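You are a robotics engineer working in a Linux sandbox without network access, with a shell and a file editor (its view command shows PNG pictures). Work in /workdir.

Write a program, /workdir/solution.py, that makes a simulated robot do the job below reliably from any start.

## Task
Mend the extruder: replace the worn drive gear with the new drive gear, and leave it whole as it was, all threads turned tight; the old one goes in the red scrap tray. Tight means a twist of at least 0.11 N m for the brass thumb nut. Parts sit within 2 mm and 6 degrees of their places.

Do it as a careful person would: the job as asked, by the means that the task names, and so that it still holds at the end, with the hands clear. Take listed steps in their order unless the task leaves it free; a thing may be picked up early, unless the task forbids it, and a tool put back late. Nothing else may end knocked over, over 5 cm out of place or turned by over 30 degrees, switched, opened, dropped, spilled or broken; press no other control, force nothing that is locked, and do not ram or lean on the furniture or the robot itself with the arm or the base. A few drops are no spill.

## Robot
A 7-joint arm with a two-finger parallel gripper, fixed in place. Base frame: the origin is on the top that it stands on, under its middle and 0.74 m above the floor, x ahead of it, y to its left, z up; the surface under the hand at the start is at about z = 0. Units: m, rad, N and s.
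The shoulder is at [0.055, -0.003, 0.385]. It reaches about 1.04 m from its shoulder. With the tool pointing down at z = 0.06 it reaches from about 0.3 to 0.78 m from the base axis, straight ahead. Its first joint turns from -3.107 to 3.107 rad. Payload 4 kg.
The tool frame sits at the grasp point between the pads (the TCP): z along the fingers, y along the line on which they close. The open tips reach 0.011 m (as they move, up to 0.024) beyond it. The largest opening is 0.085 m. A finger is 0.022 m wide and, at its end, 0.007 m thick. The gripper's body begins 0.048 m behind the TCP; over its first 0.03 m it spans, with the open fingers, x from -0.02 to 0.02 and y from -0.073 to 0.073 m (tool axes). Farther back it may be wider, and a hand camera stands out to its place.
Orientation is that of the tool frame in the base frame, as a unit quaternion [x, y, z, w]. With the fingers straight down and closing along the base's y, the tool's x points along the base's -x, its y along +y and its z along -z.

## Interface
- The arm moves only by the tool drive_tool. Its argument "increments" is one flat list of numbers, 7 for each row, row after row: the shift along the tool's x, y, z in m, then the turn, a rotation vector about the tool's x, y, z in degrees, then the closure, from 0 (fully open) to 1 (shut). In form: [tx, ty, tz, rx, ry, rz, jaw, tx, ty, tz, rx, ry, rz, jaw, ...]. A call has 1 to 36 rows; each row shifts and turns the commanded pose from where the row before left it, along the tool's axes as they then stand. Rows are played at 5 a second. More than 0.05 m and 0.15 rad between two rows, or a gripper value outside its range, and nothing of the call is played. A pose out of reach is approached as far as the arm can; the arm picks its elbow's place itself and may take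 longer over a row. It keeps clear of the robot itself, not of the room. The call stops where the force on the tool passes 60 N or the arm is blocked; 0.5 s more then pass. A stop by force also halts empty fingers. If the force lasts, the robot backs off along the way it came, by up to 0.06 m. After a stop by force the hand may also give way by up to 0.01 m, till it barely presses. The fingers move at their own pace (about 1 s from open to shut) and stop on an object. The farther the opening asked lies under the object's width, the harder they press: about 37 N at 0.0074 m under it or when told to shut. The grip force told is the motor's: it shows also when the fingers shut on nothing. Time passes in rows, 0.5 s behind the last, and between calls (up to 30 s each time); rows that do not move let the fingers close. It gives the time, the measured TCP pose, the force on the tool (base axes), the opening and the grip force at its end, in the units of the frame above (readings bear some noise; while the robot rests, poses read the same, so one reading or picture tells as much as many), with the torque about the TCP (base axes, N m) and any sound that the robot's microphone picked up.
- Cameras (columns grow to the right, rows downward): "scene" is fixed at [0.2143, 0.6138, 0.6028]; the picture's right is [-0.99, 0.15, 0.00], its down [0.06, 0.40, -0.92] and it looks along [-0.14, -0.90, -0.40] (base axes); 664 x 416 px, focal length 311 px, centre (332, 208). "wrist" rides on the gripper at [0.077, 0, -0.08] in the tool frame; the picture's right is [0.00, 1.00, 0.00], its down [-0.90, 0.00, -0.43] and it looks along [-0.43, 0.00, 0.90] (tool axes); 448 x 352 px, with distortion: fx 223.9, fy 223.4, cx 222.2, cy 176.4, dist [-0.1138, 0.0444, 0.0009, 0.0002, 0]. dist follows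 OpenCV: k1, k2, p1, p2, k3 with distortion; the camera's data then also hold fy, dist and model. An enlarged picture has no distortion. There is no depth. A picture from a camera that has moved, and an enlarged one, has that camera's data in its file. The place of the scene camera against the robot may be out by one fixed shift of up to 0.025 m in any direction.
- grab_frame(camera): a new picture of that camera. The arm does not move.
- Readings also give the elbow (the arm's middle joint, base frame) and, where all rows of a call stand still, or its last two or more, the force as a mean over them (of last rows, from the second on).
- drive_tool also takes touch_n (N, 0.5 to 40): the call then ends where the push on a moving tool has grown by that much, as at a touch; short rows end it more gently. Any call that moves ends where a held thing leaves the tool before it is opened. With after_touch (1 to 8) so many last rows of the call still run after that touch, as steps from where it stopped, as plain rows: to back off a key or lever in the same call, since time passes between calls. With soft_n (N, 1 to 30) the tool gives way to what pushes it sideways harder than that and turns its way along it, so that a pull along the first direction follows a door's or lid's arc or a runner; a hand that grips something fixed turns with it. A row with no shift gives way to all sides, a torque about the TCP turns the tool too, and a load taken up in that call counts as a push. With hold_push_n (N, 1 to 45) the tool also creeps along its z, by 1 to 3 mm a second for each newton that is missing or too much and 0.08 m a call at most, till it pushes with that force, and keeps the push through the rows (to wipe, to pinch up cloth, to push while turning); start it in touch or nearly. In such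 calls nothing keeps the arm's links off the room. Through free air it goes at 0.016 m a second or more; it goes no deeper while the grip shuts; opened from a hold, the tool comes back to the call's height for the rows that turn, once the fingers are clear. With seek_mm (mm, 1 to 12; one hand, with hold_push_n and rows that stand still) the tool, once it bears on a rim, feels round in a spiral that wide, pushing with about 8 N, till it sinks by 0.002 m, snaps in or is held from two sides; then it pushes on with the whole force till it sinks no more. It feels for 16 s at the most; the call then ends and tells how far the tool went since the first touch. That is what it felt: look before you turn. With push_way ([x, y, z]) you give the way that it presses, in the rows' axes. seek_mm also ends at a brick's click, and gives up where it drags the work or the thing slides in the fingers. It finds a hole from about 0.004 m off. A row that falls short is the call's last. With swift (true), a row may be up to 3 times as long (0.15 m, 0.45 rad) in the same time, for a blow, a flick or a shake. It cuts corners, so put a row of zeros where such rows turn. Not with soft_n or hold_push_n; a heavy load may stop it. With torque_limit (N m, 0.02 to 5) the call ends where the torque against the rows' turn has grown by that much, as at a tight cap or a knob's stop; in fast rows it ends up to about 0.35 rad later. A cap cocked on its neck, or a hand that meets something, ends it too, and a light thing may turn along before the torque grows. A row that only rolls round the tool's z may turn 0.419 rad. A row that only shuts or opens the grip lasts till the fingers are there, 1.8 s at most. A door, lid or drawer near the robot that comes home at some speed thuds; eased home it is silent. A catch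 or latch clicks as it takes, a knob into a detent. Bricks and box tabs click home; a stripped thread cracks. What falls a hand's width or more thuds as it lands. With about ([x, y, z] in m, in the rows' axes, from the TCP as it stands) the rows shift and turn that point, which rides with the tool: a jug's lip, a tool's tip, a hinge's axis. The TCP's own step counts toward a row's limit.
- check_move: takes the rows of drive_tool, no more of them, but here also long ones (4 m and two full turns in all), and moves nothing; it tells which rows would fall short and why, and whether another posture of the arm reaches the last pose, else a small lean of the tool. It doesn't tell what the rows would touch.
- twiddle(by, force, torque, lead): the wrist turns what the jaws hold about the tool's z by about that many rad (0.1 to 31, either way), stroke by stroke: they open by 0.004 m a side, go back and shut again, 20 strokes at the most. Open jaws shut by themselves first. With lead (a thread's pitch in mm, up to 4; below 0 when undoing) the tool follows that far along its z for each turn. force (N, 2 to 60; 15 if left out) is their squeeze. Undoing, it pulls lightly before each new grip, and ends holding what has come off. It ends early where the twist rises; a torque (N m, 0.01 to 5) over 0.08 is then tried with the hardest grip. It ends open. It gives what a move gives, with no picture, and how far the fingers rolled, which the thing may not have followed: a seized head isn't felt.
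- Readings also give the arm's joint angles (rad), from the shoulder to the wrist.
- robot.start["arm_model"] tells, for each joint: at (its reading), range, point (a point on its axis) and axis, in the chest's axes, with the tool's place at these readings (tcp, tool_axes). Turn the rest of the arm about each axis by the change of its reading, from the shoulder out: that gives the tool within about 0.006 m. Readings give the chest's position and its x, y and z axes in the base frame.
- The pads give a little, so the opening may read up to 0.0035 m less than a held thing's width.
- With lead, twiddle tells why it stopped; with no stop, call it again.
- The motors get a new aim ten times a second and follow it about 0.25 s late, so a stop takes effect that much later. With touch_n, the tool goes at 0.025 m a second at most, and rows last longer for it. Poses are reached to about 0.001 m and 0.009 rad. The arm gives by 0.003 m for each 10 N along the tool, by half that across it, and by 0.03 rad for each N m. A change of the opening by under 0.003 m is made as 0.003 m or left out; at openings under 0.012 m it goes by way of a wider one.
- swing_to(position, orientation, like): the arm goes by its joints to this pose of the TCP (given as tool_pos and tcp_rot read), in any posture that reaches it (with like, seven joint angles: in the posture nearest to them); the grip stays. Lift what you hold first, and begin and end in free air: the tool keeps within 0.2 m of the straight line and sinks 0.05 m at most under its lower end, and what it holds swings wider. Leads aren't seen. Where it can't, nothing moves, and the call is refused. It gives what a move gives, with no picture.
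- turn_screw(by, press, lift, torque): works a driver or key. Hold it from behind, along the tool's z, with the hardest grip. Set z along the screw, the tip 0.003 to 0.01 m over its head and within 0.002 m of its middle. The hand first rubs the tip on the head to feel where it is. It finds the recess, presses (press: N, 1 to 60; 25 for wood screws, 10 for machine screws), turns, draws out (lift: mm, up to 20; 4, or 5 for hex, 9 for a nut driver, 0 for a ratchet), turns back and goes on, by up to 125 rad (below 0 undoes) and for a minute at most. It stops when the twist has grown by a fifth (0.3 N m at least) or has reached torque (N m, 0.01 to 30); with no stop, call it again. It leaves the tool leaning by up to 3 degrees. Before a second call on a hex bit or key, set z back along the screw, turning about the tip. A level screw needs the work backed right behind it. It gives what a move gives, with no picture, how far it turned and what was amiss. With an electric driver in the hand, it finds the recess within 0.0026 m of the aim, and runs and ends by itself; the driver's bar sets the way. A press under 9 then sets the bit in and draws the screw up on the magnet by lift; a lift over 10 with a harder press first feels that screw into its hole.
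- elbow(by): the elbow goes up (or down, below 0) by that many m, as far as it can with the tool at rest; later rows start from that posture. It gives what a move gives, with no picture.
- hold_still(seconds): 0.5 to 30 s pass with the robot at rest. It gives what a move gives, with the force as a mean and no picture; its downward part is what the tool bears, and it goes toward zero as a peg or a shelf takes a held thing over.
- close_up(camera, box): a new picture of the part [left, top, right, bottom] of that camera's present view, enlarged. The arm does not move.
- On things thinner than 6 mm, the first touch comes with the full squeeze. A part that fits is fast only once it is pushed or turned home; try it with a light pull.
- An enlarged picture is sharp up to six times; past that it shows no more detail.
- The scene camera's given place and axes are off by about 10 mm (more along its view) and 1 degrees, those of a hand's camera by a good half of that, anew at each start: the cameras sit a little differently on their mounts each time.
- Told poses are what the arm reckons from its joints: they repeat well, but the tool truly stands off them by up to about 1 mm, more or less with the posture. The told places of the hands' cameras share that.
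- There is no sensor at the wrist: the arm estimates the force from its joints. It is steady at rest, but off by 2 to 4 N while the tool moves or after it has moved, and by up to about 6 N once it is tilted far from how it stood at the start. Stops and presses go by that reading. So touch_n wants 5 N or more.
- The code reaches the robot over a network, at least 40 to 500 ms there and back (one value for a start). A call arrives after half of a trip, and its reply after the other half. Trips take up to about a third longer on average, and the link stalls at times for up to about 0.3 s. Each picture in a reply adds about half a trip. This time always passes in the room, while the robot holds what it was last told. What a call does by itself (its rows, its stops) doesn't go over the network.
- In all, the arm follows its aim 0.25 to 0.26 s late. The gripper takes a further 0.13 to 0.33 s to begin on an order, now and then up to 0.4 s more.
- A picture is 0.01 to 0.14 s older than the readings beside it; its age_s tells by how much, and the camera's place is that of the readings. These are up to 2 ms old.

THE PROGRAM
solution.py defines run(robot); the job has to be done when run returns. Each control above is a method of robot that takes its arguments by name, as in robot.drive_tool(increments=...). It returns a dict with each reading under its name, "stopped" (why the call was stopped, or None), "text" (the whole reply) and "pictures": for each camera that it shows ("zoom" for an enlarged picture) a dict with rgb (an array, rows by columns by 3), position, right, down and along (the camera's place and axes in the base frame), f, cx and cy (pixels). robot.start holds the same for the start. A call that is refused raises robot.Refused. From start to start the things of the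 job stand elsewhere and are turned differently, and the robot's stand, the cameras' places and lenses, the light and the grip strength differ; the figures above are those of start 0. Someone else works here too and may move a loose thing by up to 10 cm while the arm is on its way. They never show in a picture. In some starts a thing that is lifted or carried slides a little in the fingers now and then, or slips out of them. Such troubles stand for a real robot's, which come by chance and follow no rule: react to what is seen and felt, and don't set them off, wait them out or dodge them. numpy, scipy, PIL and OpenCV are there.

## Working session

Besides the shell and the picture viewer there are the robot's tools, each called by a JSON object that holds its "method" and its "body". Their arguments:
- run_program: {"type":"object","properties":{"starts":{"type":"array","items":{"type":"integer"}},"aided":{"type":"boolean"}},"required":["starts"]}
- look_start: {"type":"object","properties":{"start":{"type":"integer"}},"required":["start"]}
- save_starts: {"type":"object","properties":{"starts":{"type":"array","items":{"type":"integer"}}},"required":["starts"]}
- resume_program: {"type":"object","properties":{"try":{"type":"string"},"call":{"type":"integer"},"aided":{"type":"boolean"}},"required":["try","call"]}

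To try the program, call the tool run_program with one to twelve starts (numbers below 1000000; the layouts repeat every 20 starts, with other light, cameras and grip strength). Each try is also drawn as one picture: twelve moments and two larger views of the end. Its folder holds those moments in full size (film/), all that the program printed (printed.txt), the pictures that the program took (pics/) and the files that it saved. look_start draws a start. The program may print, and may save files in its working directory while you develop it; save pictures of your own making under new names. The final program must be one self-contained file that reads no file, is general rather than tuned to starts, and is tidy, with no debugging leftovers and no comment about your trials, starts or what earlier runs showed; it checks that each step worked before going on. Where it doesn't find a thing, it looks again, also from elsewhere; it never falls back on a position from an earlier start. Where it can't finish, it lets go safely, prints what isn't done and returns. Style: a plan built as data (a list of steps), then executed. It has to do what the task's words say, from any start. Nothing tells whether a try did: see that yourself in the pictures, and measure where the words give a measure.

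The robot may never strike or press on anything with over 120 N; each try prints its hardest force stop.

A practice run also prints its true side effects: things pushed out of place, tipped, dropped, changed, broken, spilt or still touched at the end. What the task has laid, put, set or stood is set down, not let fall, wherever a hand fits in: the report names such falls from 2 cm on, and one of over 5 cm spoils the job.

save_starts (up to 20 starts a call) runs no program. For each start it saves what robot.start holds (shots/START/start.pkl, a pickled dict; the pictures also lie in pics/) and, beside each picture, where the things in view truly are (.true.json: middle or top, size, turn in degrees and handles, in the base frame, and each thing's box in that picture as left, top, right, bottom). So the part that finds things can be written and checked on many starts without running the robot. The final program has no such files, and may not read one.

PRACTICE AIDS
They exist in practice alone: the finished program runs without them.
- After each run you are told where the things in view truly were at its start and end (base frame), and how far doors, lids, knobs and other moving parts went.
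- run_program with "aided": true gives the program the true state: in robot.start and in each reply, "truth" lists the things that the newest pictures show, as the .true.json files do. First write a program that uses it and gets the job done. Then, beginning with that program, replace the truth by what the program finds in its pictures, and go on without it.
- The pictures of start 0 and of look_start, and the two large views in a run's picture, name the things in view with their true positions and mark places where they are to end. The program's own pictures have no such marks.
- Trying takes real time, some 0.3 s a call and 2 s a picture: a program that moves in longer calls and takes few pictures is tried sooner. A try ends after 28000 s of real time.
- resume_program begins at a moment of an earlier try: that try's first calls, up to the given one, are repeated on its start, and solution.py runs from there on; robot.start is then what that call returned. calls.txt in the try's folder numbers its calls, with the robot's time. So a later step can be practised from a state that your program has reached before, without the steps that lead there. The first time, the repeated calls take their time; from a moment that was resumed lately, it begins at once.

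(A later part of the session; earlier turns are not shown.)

View /workdir/pics/allw.png

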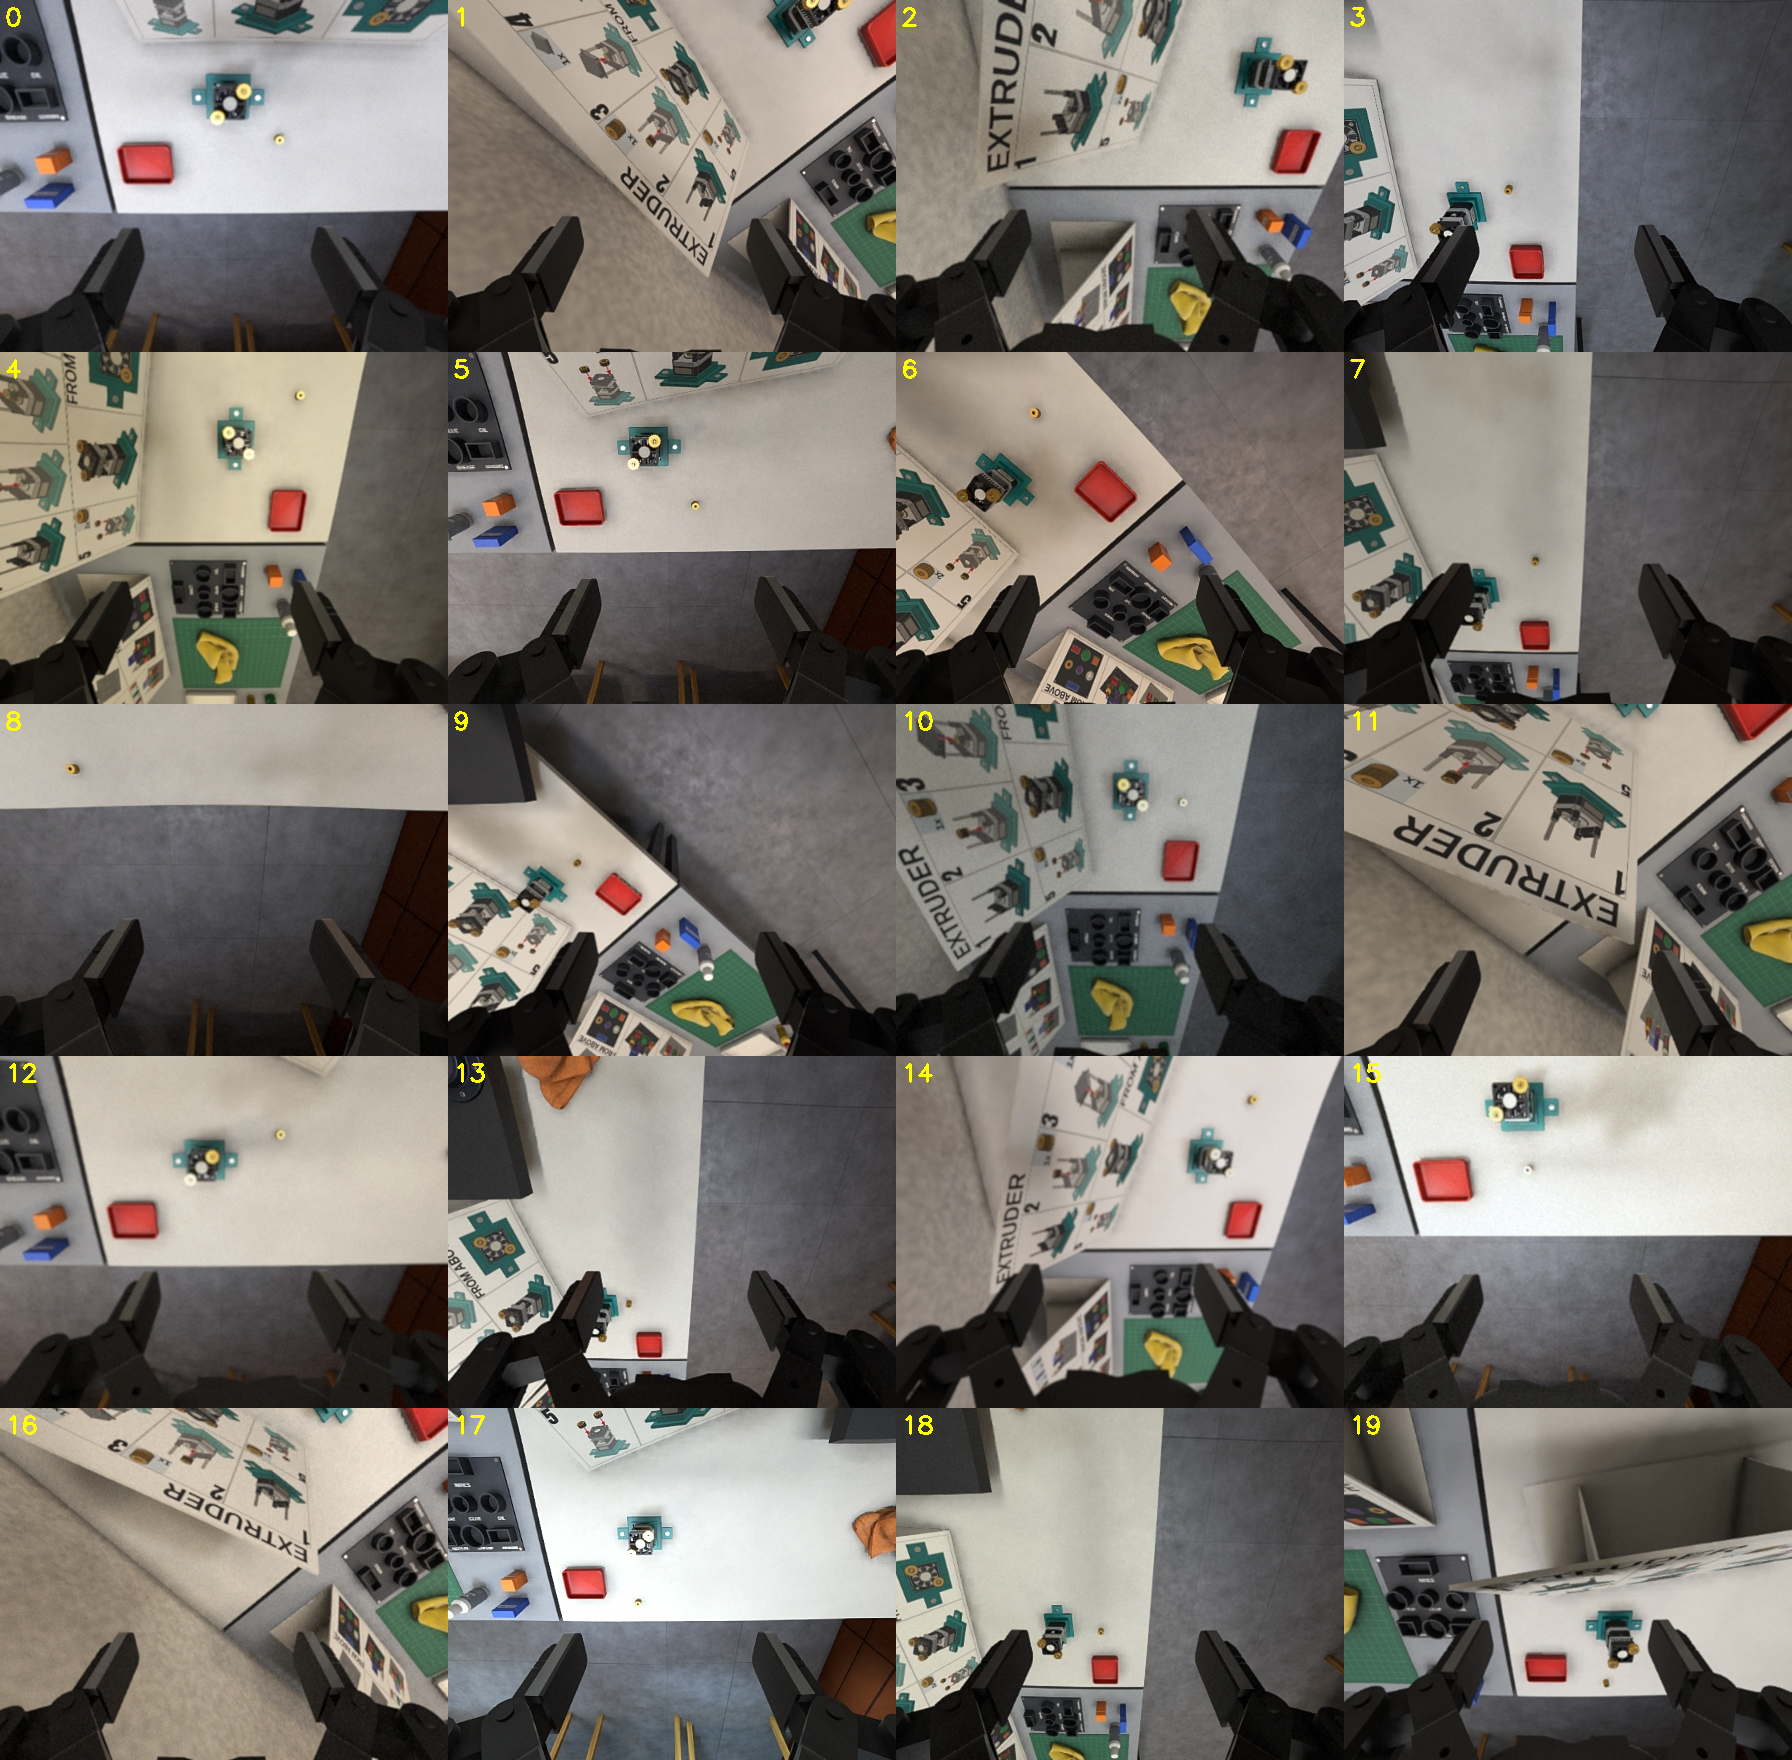

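View /workdir/pics/alls.png

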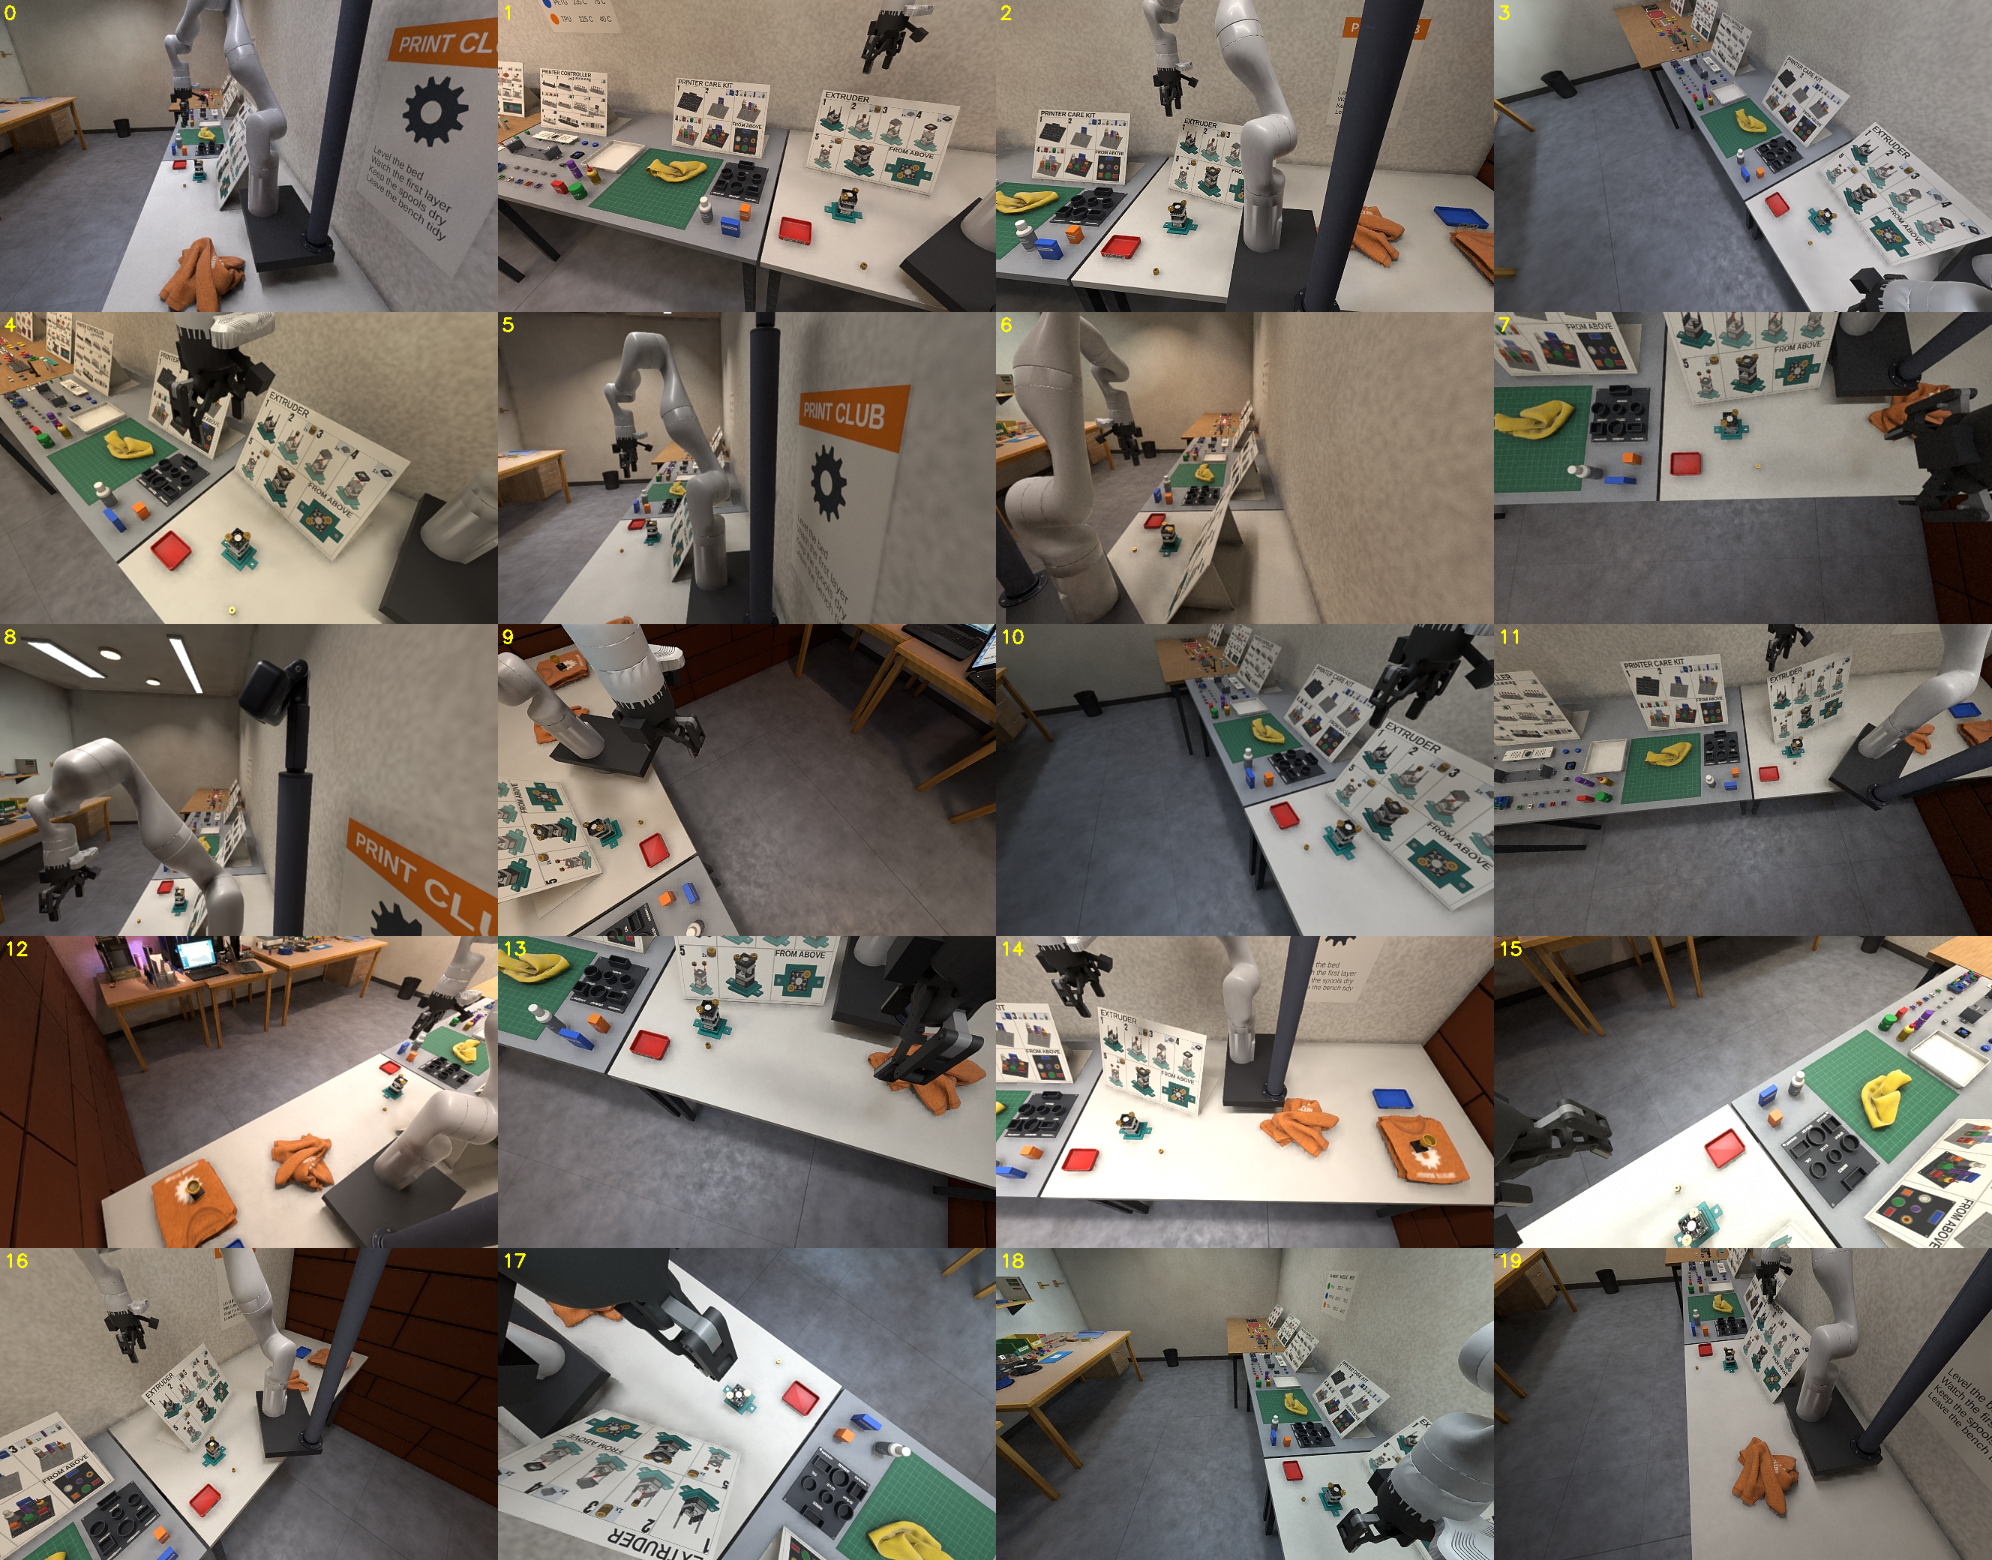

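```bash
cd /workdir && cat > solution.py <<'E'
import numpy as np, cv2
def run(robot):
    print([m for m in dir(robot) if not m.startswith('_')])
    for b in ([410,115,620,265],[425,130,520,195],[470,135,565,200],[525,140,620,205],[410,185,500,250],[470,190,560,255],[430,240,505,305]):
        r=robot.close_up(camera='scene',box=b)
        p=r['pictures']['zoom']; print({k:(v if k!='rgb' else v.shape) for k,v in p.items()}); print(r['text'])
E
```

```text
(no output)
```

{"method": "run_program", "body": {"starts": [1], "aided": true}}

```text
start 1: the program ran to its end; ended at 2 s after 7 calls; force stops 0; side effects: none; picture: runs/003_start1/film.png
truly, at the start (base frame, m): new drive gear middle [0.171, 0.242, 0.007], turned -158.0 degrees; extruder heat sink middle [0.317, 0.15, 0.069], turned -135.0 degrees; extruder fan middle [0.317, 0.15, 0.079], turned -135.0 degrees; brass thumb nut middle [0.317, 0.172, 0.089], turned -135.0 degrees; brass thumb nut middle [0.317, 0.128, 0.089], turned -135.0 degrees; red scrap tray top [0.338, 0.327, 0.004], turned -135.0 degrees; leaflet middle [0.438, -0.102, 0.133], turned -142.0 degrees
truly, at the end (base frame, m): new drive gear middle [0.171, 0.242, 0.007], turned -158.0 degrees; extruder heat sink middle [0.317, 0.15, 0.069], turned -135.0 degrees; extruder fan middle [0.317, 0.15, 0.079], turned -135.0 degrees; brass thumb nut middle [0.317, 0.172, 0.089], turned -135.0 degrees; brass thumb nut middle [0.317, 0.128, 0.089], turned -135.0 degrees; worn drive gear middle [0.317, 0.15, 0.055], turned -135.0 degrees; red scrap tray top [0.338, 0.327, 0.004], turned -135.0 degrees; leaflet middle [0.438, -0.102, 0.133], turned -142.0 degrees
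['Refused', 'start']
{'position': array([0.0778, 0.6343, 0.5946]), 'right': array([-0.491 , -0.8712,  0.    ]), 'down': array([-0.5292,  0.2982, -0.7944]), 'along': array([ 0.692 , -0.39  , -0.6074]), 'f': 815.2, 'cx': -175.5, 'cy': 257.9, 'age_s': 0.091, 'rgb': (416, 664, 3)}
2.77 times; it has an f, cx and cy of its own
{'position': array([0.0778, 0.6343, 0.5946]), 'right': array([-0.491 , -0.8712,  0.    ]), 'down': array([-0.5292,  0.2982, -0.7944]), 'along': array([ 0.692 , -0.39  , -0.6074]), 'f': 1881.1, 'cx': -567.2, 'cy': 499.2, 'age_s': 0.115, 'rgb': (416, 664, 3)}
6.40 times; it has an f, cx and cy of its own
{'position': array([0.0778, 0.6343, 0.5946]), 'right': array([-0.491 , -0.8712,  0.    ]), 'down': array([-0.5292,  0.2982, -0.7944]), 'along': array([ 0.692 , -0.39  , -0.6074]), 'f': 1881.1, 'cx': -855.2, 'cy': 467.2, 'age_s': 0.06, 'rgb': (416, 664, 3)}
6.40 times; it has an f, cx and cy of its own
{'position': array([0.0778, 0.6343, 0.5946]), 'right': array([-0.491 , -0.8712,  0.    ]), 'down': array([-0.5292,  0.2982, -0.7944]), 'along': array([ 0.692 , -0.39  , -0.6074]), 'f': 1881.1, 'cx': -1207.2, 'cy': 435.2, 'age_s': 0.111, 'rgb': (416, 664, 3)}
6.40 times; it has an f, cx and cy of its own
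{'position': array([0.0778, 0.6343, 0.5946]), 'right': array([-0.491 , -0.8712,  0.    ]), 'down': array([-0.5292,  0.2982, -0.7944]), 'along': array([ 0.692 , -0.39  , -0.6074]), 'f': 1881.1, 'cx': -455.2, 'cy': 147.2, 'age_s': 0.089, 'rgb': (416, 664, 3)}
6.40 times; it has an f, cx and cy of its own
{'position': array([0.0778, 0.6343, 0.5946]), 'right': array([-0.491 , -0.8712,  0.    ]), 'down': array([-0.5292,  0.2982, -0.7944]), 'along': array([ 0.692 , -0.39  , -0.6074]), 'f': 1881.1, 'cx': -839.2, 'cy': 115.2, 'age_s': 0.103, 'rgb': (416, 664, 3)}
6.40 times; it has an f, cx and cy of its own
{'position': array([0.0778, 0.6343, 0.5946]), 'right': array([-0.491 , -0.8712,  0.    ]), 'down': array([-0.5292,  0.2982, -0.7944]), 'along': array([ 0.692 , -0.39  , -0.6074]), 'f': 1881.1, 'cx': -535.2, 'cy': -204.8, 'age_s': 0.117, 'rgb': (416, 664, 3)}
6.40 times; it has an f, cx and cy of its own
```

```bash
cd /workdir && ls runs/003_start1 runs/003_start1/pics; cat runs/003_start1/calls.txt; cat > mont.py <<'E'
import sys, cv2, numpy as np
def mont(files,out,cols=3,scale=1.0,label=True):
    ims=[cv2.imread(f) for f in files]
    h=int(max(i.shape[0] for i in ims)*scale); w=int(max(i.shape[1] for i in ims)*scale)
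    T=[]
    for f,i in zip(files,ims):
        s=min(w/i.shape[1],h/i.shape[0])
        i=cv2.resize(i,None,fx=s,fy=s,interpolation=cv2.INTER_CUBIC if s>1 else cv2.INTER_AREA)
        t=np.zeros((h,w,3),np.uint8); t[:i.shape[0],:i.shape[1]]=i[:h,:w]
        if label:
            p=f.split('/'); cv2.putText(t,(p[1]+' ' if len(p)>2 else '')+p[-1][:-4],(3,14),0,0.45,(0,255,255),1)
        T.append(t)
    while len(T)%cols: T.append(np.zeros((h,w,3),np.uint8))
    cv2.imwrite(out,np.vstack([np.hstack(T[i:i+cols]) for i in range(0,len(T),cols)]))
if __name__=='__main__':
    mont(sys.argv[4:],sys.argv[1],int(sys.argv[2]),float(sys.argv[3]))
E
python3 mont.py pics/m.png 3 1 $(ls runs/003_start1/pics/*zoom*.png | tail -6)
```

```text
runs/003_start1:
calls.txt
film
film.png
pics
printed.txt
solution.py

runs/003_start1/pics:
000_scene.json
000_scene.png
000_wrist.json
000_wrist.png
001_zoom.json
001_zoom.png
002_zoom.json
002_zoom.png
003_zoom.json
003_zoom.png
004_zoom.json
004_zoom.png
005_zoom.json
005_zoom.png
006_zoom.json
006_zoom.png
007_zoom.json
007_zoom.png
1 0.1 s close_up
2 0.4 s close_up
3 0.8 s close_up
4 1.1 s close_up
5 1.4 s close_up
6 1.6 s close_up
7 1.9 s close_up
```

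View /workdir/pics/m.png

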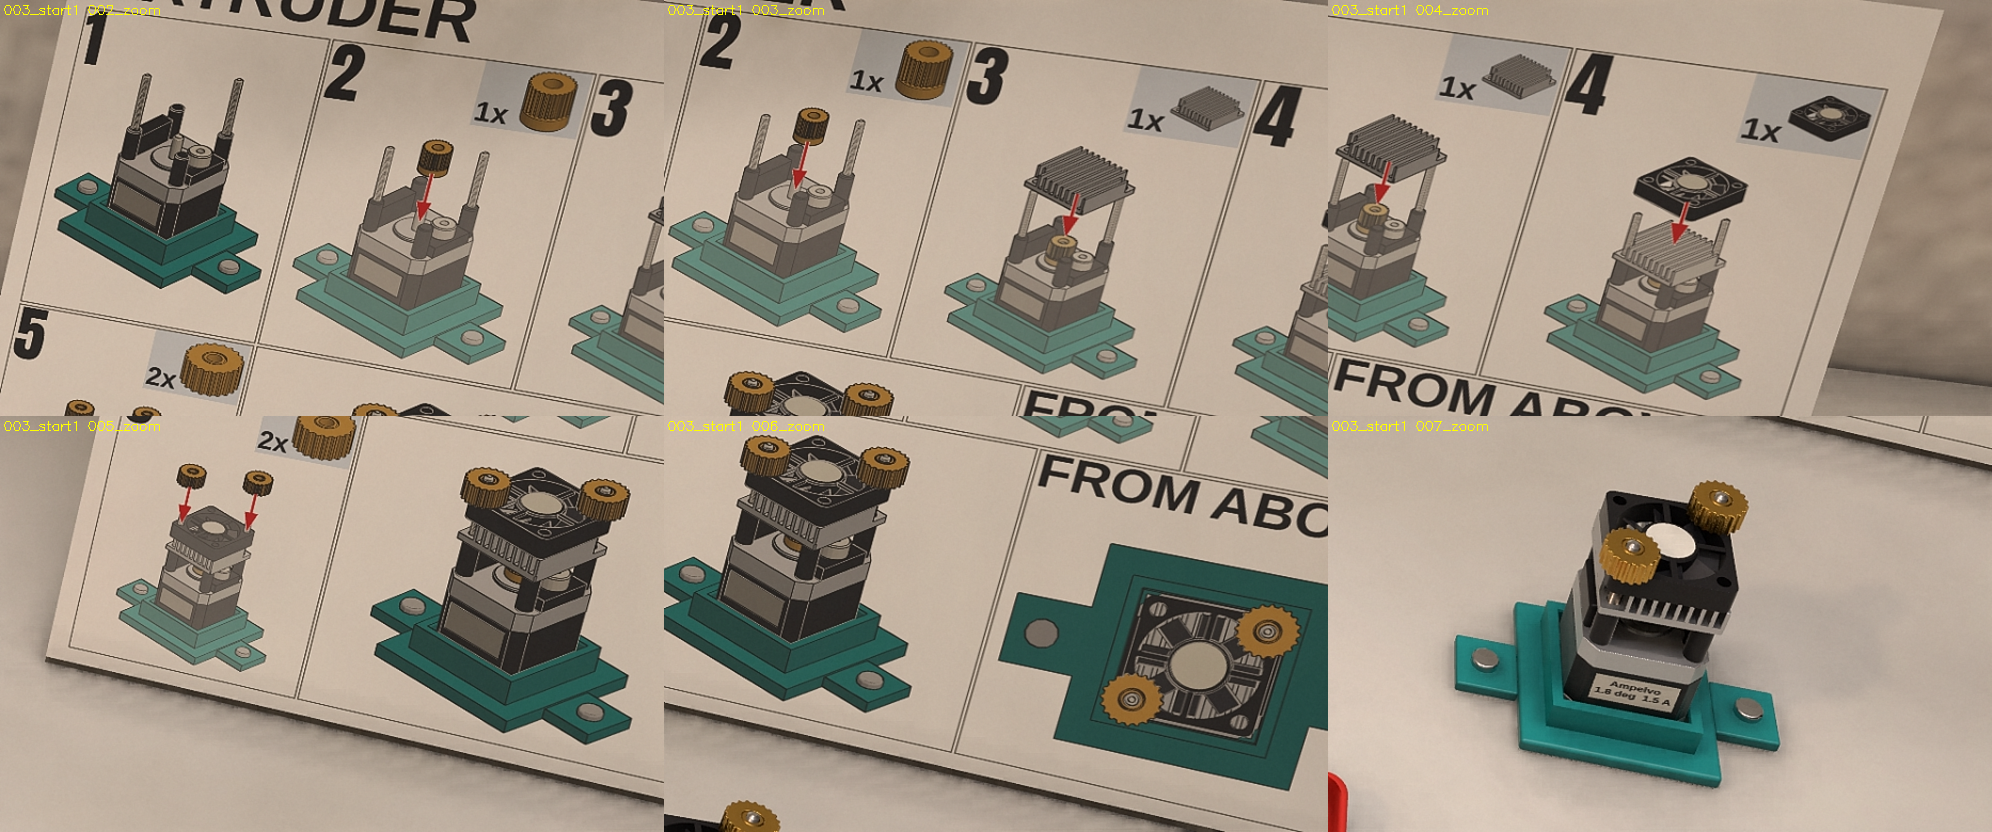

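```bash
cd /workdir && mkdir -p dev && cat > dev/lib.py <<'E'
import numpy as np, cv2, pickle, time
from scipy.spatial.transform import Rotation as Rot
np.set_printoptions(precision=4, suppress=True, linewidth=160)
def down(yaw, tilt=0.0):
    """tool pointing down; camera side (tool x) toward direction yaw"""
    c,s=np.cos(yaw),np.sin(yaw)
    R=np.array([[c,s,0],[s,-c,0],[0,0,-1.]])
    return R@Rot.from_rotvec([0,tilt,0]).as_matrix()
class Arm:
    def __init__(s,robot,jaw=0.0):
        s.r=robot; s.jaw=jaw; s.take(robot.start); s.sync(); s.log=[]
    def take(s,r):
        s.last=r; s.p=np.array(r['tool_pos']); s.R=Rot.from_quat(r['tcp_rot']).as_matrix()
        s.w=r['gripper_width']; s.F=np.array(r['wrist_force'])
        return r
    def sync(s): s.cp=s.p.copy(); s.cR=s.R.copy()
    def rows(s,p,R,step,jaw,astep=0.14):
        rv=Rot.from_matrix(s.cR.T@R).as_rotvec(); d=p-s.cp
        n=max(1,int(np.ceil(max(np.linalg.norm(d)/step,np.linalg.norm(rv)/astep))))
        out=[];Rc=s.cR
        for i in range(n):
            out.append(list(Rc.T@d/n)+list(np.degrees(rv/n))+[jaw]); Rc=Rc@Rot.from_rotvec(rv/n).as_matrix()
        return out
    def go(s,p=None,R=None,step=0.04,jaw=None,still=0,tag='',**kw):
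        p=s.cp if p is None else np.array(p,float); R=s.cR if R is None else R
        if jaw is not None: s.jaw=jaw
        rows=s.rows(p,R,step,s.jaw)+[[0]*6+[s.jaw]]*still
        for i in range(0,len(rows),36):
            r=s.take(s.r.drive_tool(increments=[float(v) for row in rows[i:i+36] for v in row],**kw))
            if r['stopped']: break
        if r['stopped'] or kw: s.sync()
        else: s.cp=p.copy(); s.cR=R.copy()
        s.show(tag or 'go',p,R)
        return r
    def show(s,tag,p=None,R=None):
        r=s.last
        e='' if p is None else f'err {(s.p-p)*1000} {np.degrees(Rot.from_matrix(s.R@R.T).as_rotvec())}'
        extra=[l for l in r['text'].split('\n') if l.split(':')[0] not in ('time_s','tool_pos','tcp_rot','wrist_force','torque','gripper_width','gripper_force','joint angles','elbow','chest position','chest axes')]
        print(f"[{tag}] t={r['time_s']} p={s.p} {e} F={r['wrist_force']} T={r['torque']} w={s.w} gf={r['gripper_force']} {r['stopped']} {extra}")
    def grip(s,width,tag='grip'):
        return s.go(jaw=float(np.clip(1-width/0.085,0,1)),tag=tag)
    def proj(s,P):
        c=s.p+s.R@np.array([0.077,0,-0.08]); A=s.R@np.array([[0,1,0],[-0.9033,0,-0.4292],[-0.4292,0,0.9033]]).T
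        q=A.T@(np.array(P)-c); x,y=q[:2]/q[2]; r2=x*x+y*y; k=1-0.1138*r2+0.0444*r2*r2
        return 222.2+223.9*x*k,176.4+223.4*y*k,q[2]
    def zoom(s,P,size):
        u,v,z=s.proj(P); h=max(224*size/z/2,29); w=h*448/352
        u=np.clip(u,w,448-w); v=np.clip(v,h,352-h)
        r=s.r.close_up(camera='wrist',box=[int(u-w),int(v-h),int(u+w),int(v+h)])
        return r['pictures']['zoom']
    def view(s,P,yaw,dist,tilt=0.0,**kw):
        """camera axis through P from dist"""
        R=down(yaw,tilt); c=np.array(P)-dist*(R@np.array([-0.4292,0,0.9033]))
        return s.go(c-R@np.array([0.077,0,-0.08]),R,**kw)
def truth(r,name):
    return [t for t in r.get('truth',[]) if t['name']==name and 'centre' in t]
E
cat > dev/e1.py <<'E'
def run(robot):
    a=Arm(robot)
    print(robot.start['truth'])
    C=np.array([0.282,-0.43,0.08])
    r=a.go(a.p+[0,0,-0.02]); print(r['text']); print(r.keys(), r['pictures'].keys())
    for yaw,tilt in ((np.pi,0),(np.pi/2,0.44),(np.pi/2,0),(np.pi/2,-0.6),(0,-0.6),(0,0),(-np.pi/2,-0.6)):
        a.go(R=down(yaw))
        a.view(C,yaw,0.17,tilt); print(a.last['joint angles'])
        a.zoom(C-[0,0,0.01],0.09)
        a.zoom(C-[0,0,0.0],0.05)
        a.go([C[0],C[1],0.2],down(yaw))
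E
cat dev/lib.py dev/e1.py > solution.py
```

```text
(no output)
```

{"method": "run_program", "body": {"starts": [0], "aided": true}}

```text
start 0: the program ran to its end; ended at 30 s after 36 calls; force stops 0; side effects: none; picture: runs/004_start0/film.png
truly, at the start (base frame, m): new drive gear middle [0.348, -0.345, 0.007], turned 75.0 degrees; extruder heat sink middle [0.282, -0.43, 0.069], turned 90.0 degrees; extruder fan middle [0.282, -0.43, 0.079], turned 90.0 degrees; brass thumb nut middle [0.298, -0.446, 0.089], turned 90.0 degrees; brass thumb nut middle [0.266, -0.414, 0.089], turned 90.0 degrees; red scrap tray top [0.392, -0.57, 0.004], turned 90.0 degrees; leaflet middle [0.105, -0.35, 0.133], turned 91.0 degrees; red scrap tray middle [0.392, -0.57, 0.01], turned 90.0 degrees; nozzle case middle [0.377, -0.725, 0.025], turned 90.0 degrees; nozzle wire case middle [0.442, -0.75, 0.031], turned 90.0 degrees
truly, at the end (base frame, m): new drive gear middle [0.348, -0.345, 0.007], turned 75.0 degrees; extruder heat sink middle [0.282, -0.43, 0.069], turned 90.0 degrees; extruder fan middle [0.282, -0.43, 0.079], turned 90.0 degrees; brass thumb nut middle [0.298, -0.446, 0.089], turned 90.0 degrees; brass thumb nut middle [0.266, -0.414, 0.089], turned 90.0 degrees; red scrap tray top [0.392, -0.57, 0.004], turned 90.0 degrees; leaflet middle [0.105, -0.35, 0.133], turned 91.0 degrees; red scrap tray middle [0.392, -0.57, 0.01], turned 90.0 degrees; nozzle case middle [0.377, -0.725, 0.025], turned 90.0 degrees; nozzle wire case middle [0.442, -0.75, 0.031], turned 90.0 degrees; bed spray bottle middle [0.417, -0.835, 0.05], turned 90.0 degrees
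0.04] w=0.0851 gf=0.1 None ['out of reach, approached as far as the arm can: row 1 (row 1: joint 6, 7 at its end (1 is at the shoulder); short by 0.008 m and 0.07 rad)', "joints allow a turn about the tool's z of: [0.0, -6.109]"]
[-0.412, 1.639, 2.098, 1.751, -1.553, 2.049, -3.06]
[go] t=23.3 p=[ 0.2686 -0.4475  0.2072] err [-13.4 -17.5   7.2] [  5.7866 -10.1265  61.8438] F=[1.3, 1.6, -0.8] T=[0.03, 0.47, 0.2] w=0.0851 gf=0.0 None ['out of reach, approached as far as the arm can: row 3 (row 3: joint 6, 7 at its end (1 is at the shoulder); short by 0.013 m and 0.105 rad)', "joints allow a turn about the tool's z of: [0.0, -6.283]"]
[go] t=24.1 p=[ 0.2686 -0.4473  0.2069] err [-13.4 -17.3   6.9] [  5.9072 -10.0062  61.8453] F=[1.2, 1.5, -0.8] T=[0.04, 0.46, 0.2] w=0.0851 gf=0.0 None ['mean force: [1.25, 1.59, -0.86]', "joints allow a turn about the tool's z of: [0.0, -6.283]"]
[go] t=25.0 p=[ 0.2711 -0.4432  0.1603] err [ -6.864 -13.2     6.739] [  5.9072 -10.0062  61.8453] F=[0.4, 0.1, 0.5] T=[0.09, 0.19, 0.05] w=0.0851 gf=0.0 None ["joints allow a turn about the tool's z of: [0.0, -6.283]"]
[-0.553, 1.447, 1.696, 1.566, -1.433, 1.89, -3.061]
[go] t=26.3 p=[ 0.2684 -0.4479  0.207 ] err [-13.6 -17.9   7. ] [ 5.7872 -9.8865 61.8509] F=[0.9, -0.9, -0.6] T=[0.08, 0.38, 0.13] w=0.0851 gf=0.0 None ["joints allow a turn about the tool's z of: [0.0, -6.283]"]
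[go] t=27.1 p=[ 0.2691 -0.4472  0.207 ] err [-12.9 -17.2   7. ] [ -3.769  -14.6327 151.4267] F=[1.3, -1.1, -0.7] T=[0.07, 0.44, 0.09] w=0.0851 gf=0.1 None ['out of reach, approached as far as the arm can: row 1 (row 1: joint 6, 7 at its end (1 is at the shoulder); short by 0.001 m and 0.122 rad)', "joints allow a turn about the tool's z of: [0.0, -6.283]"]
[go] t=28.4 p=[ 0.2805 -0.4237  0.1808] err [-1.5    44.5046 37.8086] [ -9.1397 -35.3989 148.2739] F=[1.5, 0.5, 1.1] T=[0.04, 0.37, 0.07] w=0.0851 gf=0.0 None ['out of reach, approached as far as the arm can: row 3 (row 3: joint 7 at its end (1 is at the shoulder); short by 0.004 m and 0.035 rad)', "joints allow a turn about the tool's z of: [0.0, -6.109]"]
[-0.326, 1.63, 2.03, 1.82, -1.529, 1.899, -3.063]
[go] t=29.9 p=[ 0.2622 -0.4555  0.2014] err [-19.8 -25.5   1.4] [ -5.3327 -17.9978 151.4258] F=[0.3, 1.0, 0.1] T=[0.11, 0.46, -0.05] w=0.0851 gf=0.0 None ['out of reach, approached as far as the arm can: row 4 (row 4: joint 6, 7 at its end (1 is at the shoulder); short by 0.013 m and 0.122 rad)', "joints allow a turn about the tool's z of: [0.0, -6.283]"]
```

```bash
cd /workdir && head -c 6500 runs/004_start0/printed.txt | cut -c1-420; ls runs/004_start0/pics | grep png | tr '\n' ' '
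```

```text
[{'name': 'new drive gear', 'centre': [0.348, -0.345, 0.007], 'size': [0.014, 0.013, 0.014], 'yaw': 75.0, 'tilt': 0, 'foot_top_z': [0.0, 0.014]}, {'name': 'extruder heat sink', 'centre': [0.282, -0.43, 0.069], 'size': [0.04, 0.04, 0.011], 'yaw': 90.0, 'tilt': 0, 'foot_top_z': [0.064, 0.075]}, {'name': 'extruder fan', 'centre': [0.282, -0.43, 0.079], 'size': [0.04, 0.04, 0.01], 'yaw': 90.0, 'tilt': 0, 'foot_top_z': [0
[go] t=1.3 p=[ 0.3218 -0.438   0.2723] err [-0.1 -0.2  0. ] [0. 0. 0.] F=[-0.6, 1.2, 0.1] T=[-0.15, -0.07, 0.16] w=0.0851 gf=0.0 None ["joints allow a turn about the tool's z of: [1.745, -5.934]"]
time_s: 1.3
tool_pos: [0.3218, -0.438, 0.2723]
tcp_rot: [0.0, 1.0, 0.0, 0.0]
wrist_force: [-0.6, 1.2, 0.1]
torque: [-0.15, -0.07, 0.16]
gripper_width: 0.0851
gripper_force: 0.0
joint angles: [-0.991, 0.592, 0.07, 1.485, -0.044, 1.066, -2.07]
elbow: [0.1841, -0.1999, 0.7339]
joints allow a turn about the tool's z of: [1.745, -5.934]
chest position: [0.0001, 0.0001, 0.3847]
chest axes: [[1.0, 0.0, 0.0], [0.0, 1.0, 0.0], [0.0, 0.0, 1.0]]
dict_keys(['stopped', 'text', 'time_s', 'tool_pos', 'tcp_rot', 'wrist_force', 'torque', 'gripper_width', 'gripper_force', 'joint angles', 'elbow', "joints allow a turn about the tool's z of", 'chest position', 'chest axes', 'truth', 'pictures']) dict_keys([])
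[go] t=2.1 p=[ 0.3218 -0.4381  0.2724] err [-0.1 -0.3  0.1] [0. 0. 0.] F=[-0.6, 1.3, 0.1] T=[-0.15, -0.07, 0.16] w=0.0851 gf=0.0 None ['mean force: [-0.63, 1.26, 0.1]', "joints allow a turn about the tool's z of: [1.745, -5.934]"]
[go] t=3.5 p=[ 0.2861 -0.4304  0.1537] err [ 0.064 -0.4    0.139] [-0.     -0.1146  0.    ] F=[1.6, 0.8, -0.8] T=[0.03, 0.43, -0.08] w=0.0851 gf=0.1 None ["joints allow a turn about the tool's z of: [1.92, -6.109]"]
[-1.056, 0.724, 0.054, 1.7, -0.056, 0.719, -2.004]
[go] t=4.6 p=[ 0.2816 -0.43    0.2003] err [-0.4  0.   0.3] [0. 0. 0.] F=[1.2, 0.3, -0.9] T=[0.07, 0.27, 0.0] w=0.0851 gf=0.1 None ["joints allow a turn about the tool's z of: [1.92, -6.109]"]
[go] t=7.5 p=[ 0.2817 -0.4299  0.1995] err [-0.3  0.1 -0.5] [-0.081   0.081  -0.1621] F=[0.6, 1.3, 0.5] T=[0.03, 0.23, -0.02] w=0.0851 gf=0.1 None ["joints allow a turn about the tool's z of: [0.349, -6.283]"]
[go] t=8.9 p=[ 0.2825 -0.4646  0.1452] err [0.5    0.3841 0.3647] [-0.2228  0.1404  0.1144] F=[0.2, -0.1, 0.3] T=[-0.09, 0.41, 0.33] w=0.0851 gf=0.1 None ["joints allow a turn about the tool's z of: [0.0, -6.283]"]
[-0.878, 1.173, 0.836, 1.077, -0.785, 1.637, -3.061]
[go] t=10.5 p=[ 0.2824 -0.4303  0.2007] err [ 0.4 -0.3  0.7] [-0.162  0.    -0.081] F=[-0.6, -0.8, -0.1] T=[0.15, 0.04, -0.07] w=0.0851 gf=0.0 None ["joints allow a turn about the tool's z of: [0.349, -6.283]"]
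[go] t=11.3 p=[ 0.2819 -0.4294  0.1997] err [-0.1  0.6 -0.3] [ 0.     0.162 -0.081] F=[-1.3, -0.8, 0.0] T=[0.08, -0.08, -0.11] w=0.0851 gf=0.0 None ['mean force: [-1.3, -0.74, -0.04]', "joints allow a turn about the tool's z of: [0.349, -6.283]"]
[go] t=12.2 p=[ 0.2817 -0.434   0.1539] err [-0.3    0.036  0.339] [ 0.081   0.081  -0.1621] F=[1.5, 0.4, 1.5] T=[0.06, 0.44, 0.01] w=0.0851 gf=0.1 None ["joints allow a turn about the tool's z of: [0.349, -6.283]"]
[-0.543, 0.911, 0.948, 1.716, -0.869, 0.997, -2.892]
[go] t=13.4 p=[ 0.2815 -0.4295  0.2005] err [-0.5  0.5  0.5] [-0.081 -0.081  0.   ] F=[0.2, -0.8, -1.0] T=[0.2, 0.09, 0.08] w=0.0851 gf=0.2 None ["joints allow a turn about the tool's z of: [0.349, -6.283]"]
[go] t=14.1 p=[ 0.2814 -0.4295  0.2002] err [-0.6  0.5  0.2] [ 0.081  0.081 -0.081] F=[0.1, -0.7, -1.1] T=[0.2, 0.09, 0.09] w=0.0851 gf=0.0 None ['mean force: [0.13, -0.75, -1.1]', "joints allow a turn about the tool's z of: [0.349, -6.283]"]
[go] t=16.5 p=[ 0.2824 -0.3916  0.1433] err [0.4    0.1954 0.3086] [ 0.172   0.1069 -0.2027] F=[-0.7, 2.2, 0.2] T=[-0.09, 0.17, 0.19] w=0.0851 gf=0.0 None ["joints allow a turn about the tool's z of: [2.094, -5.76]"]
[-0.03, 1.016, 1.127, 2.337, -2.142, 0.497, -1.948]
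[go] t=19.2 p=[ 0.2811 -0.4292  0.2001] err [-0.9  0.8  0.1] [0.3242 0.1621 0.1621] F=[0.7, 0.0, 0.1] T=[0.09, 0.31, 0.08] w=0.0851 gf=0.0 None ["joints allow a turn about the tool's z of: [0.349, -6.283]"]
[go] t=21.2 p=[ 0.2812 -0.4291  0.2   ] err [-0.8  0.9  0. ] [ 0.      0.1203 61.4949] F=[-0.5, -0.3, 0.7] T=[0.17, 0.3, 0.19] w=0.0851 gf=0.1 None ['out of reach, approached as far as the arm can: row 5 (row 5: joint 6, 7 at its end (1 is at the shoulder); short by 0.001 m and 0.122 rad)', "joints allow a turn about the tool's z of: [0.0, -6.109]"]
[go] t=22.0 p=[ 0.2818 -0.4262  0.1957] err [-38.4046   3.8     52.7086] [ 16.7098 -28.3065  60.197 ] F=[0.7, -1.2, -0.7] T=[0.25, 0.23, -0.04] w=0.0851 gf=0.1 None ['out of reach, approached as far as the arm can: row 1 (row 1: joint 6, 7 at its end (1 is at the shoulder); short by 0.008 m and 0.07 rad)', "joints allow a turn about the tool's z of: [0.0, -6.109]"]
[-0.412, 1.639, 2.098, 1.751, -1.553, 2.049, -3.06]
[go] t=23.3 p=[ 0.2686 -0.4475  0.2072] err [-13.4 -17.5   7.2] [  5.7866 -10.1265  61.8438] F=[1.3, 1.6, -0.8] T=[0.03, 0.47, 0.2] w=0.0851 gf=0.0 None ['out of reach, approached as far as the arm can: row 3 (row 3: joint 6, 7 at its end (1 is at the shoulder); short by 0.013 m and 0.105 rad)', "joints allow a turn about the tool's z of: [0.0, -6.283]"]
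[go] t=24.1 p=[ 0.2686 -0.4473  0.2069] err [-13.4 -17.3   6.9] [  5.9072 -10.0062  61.8453] F=[1.2, 1.5, -0.8] T=[0.04, 0.46, 0.2] w=0.0851 gf=0.0 None ['mean force: [1.25, 1.59, -0.86]', "joints allow a turn about the tool's z of: [0.0, -6.283]"]
[go] t=25.0 p=[ 
000_scene.png 000_wrist.png 004_zoom.png 005_zoom.png 010_zoom.png 011_zoom.png 015_zoom.png 016_zoom.png 021_zoom.png 022_zoom.png 027_zoom.png 028_zoom.png 033_zoom.png 034_zoom.png 038_zoom.png 039_zoom.png 
```

```bash
cd /workdir && python3 mont.py pics/m.png 4 1.1 runs/004_start0/pics/0{04,05,10,11,15,16,21,22}_zoom.png
```

```text
(no output)
```

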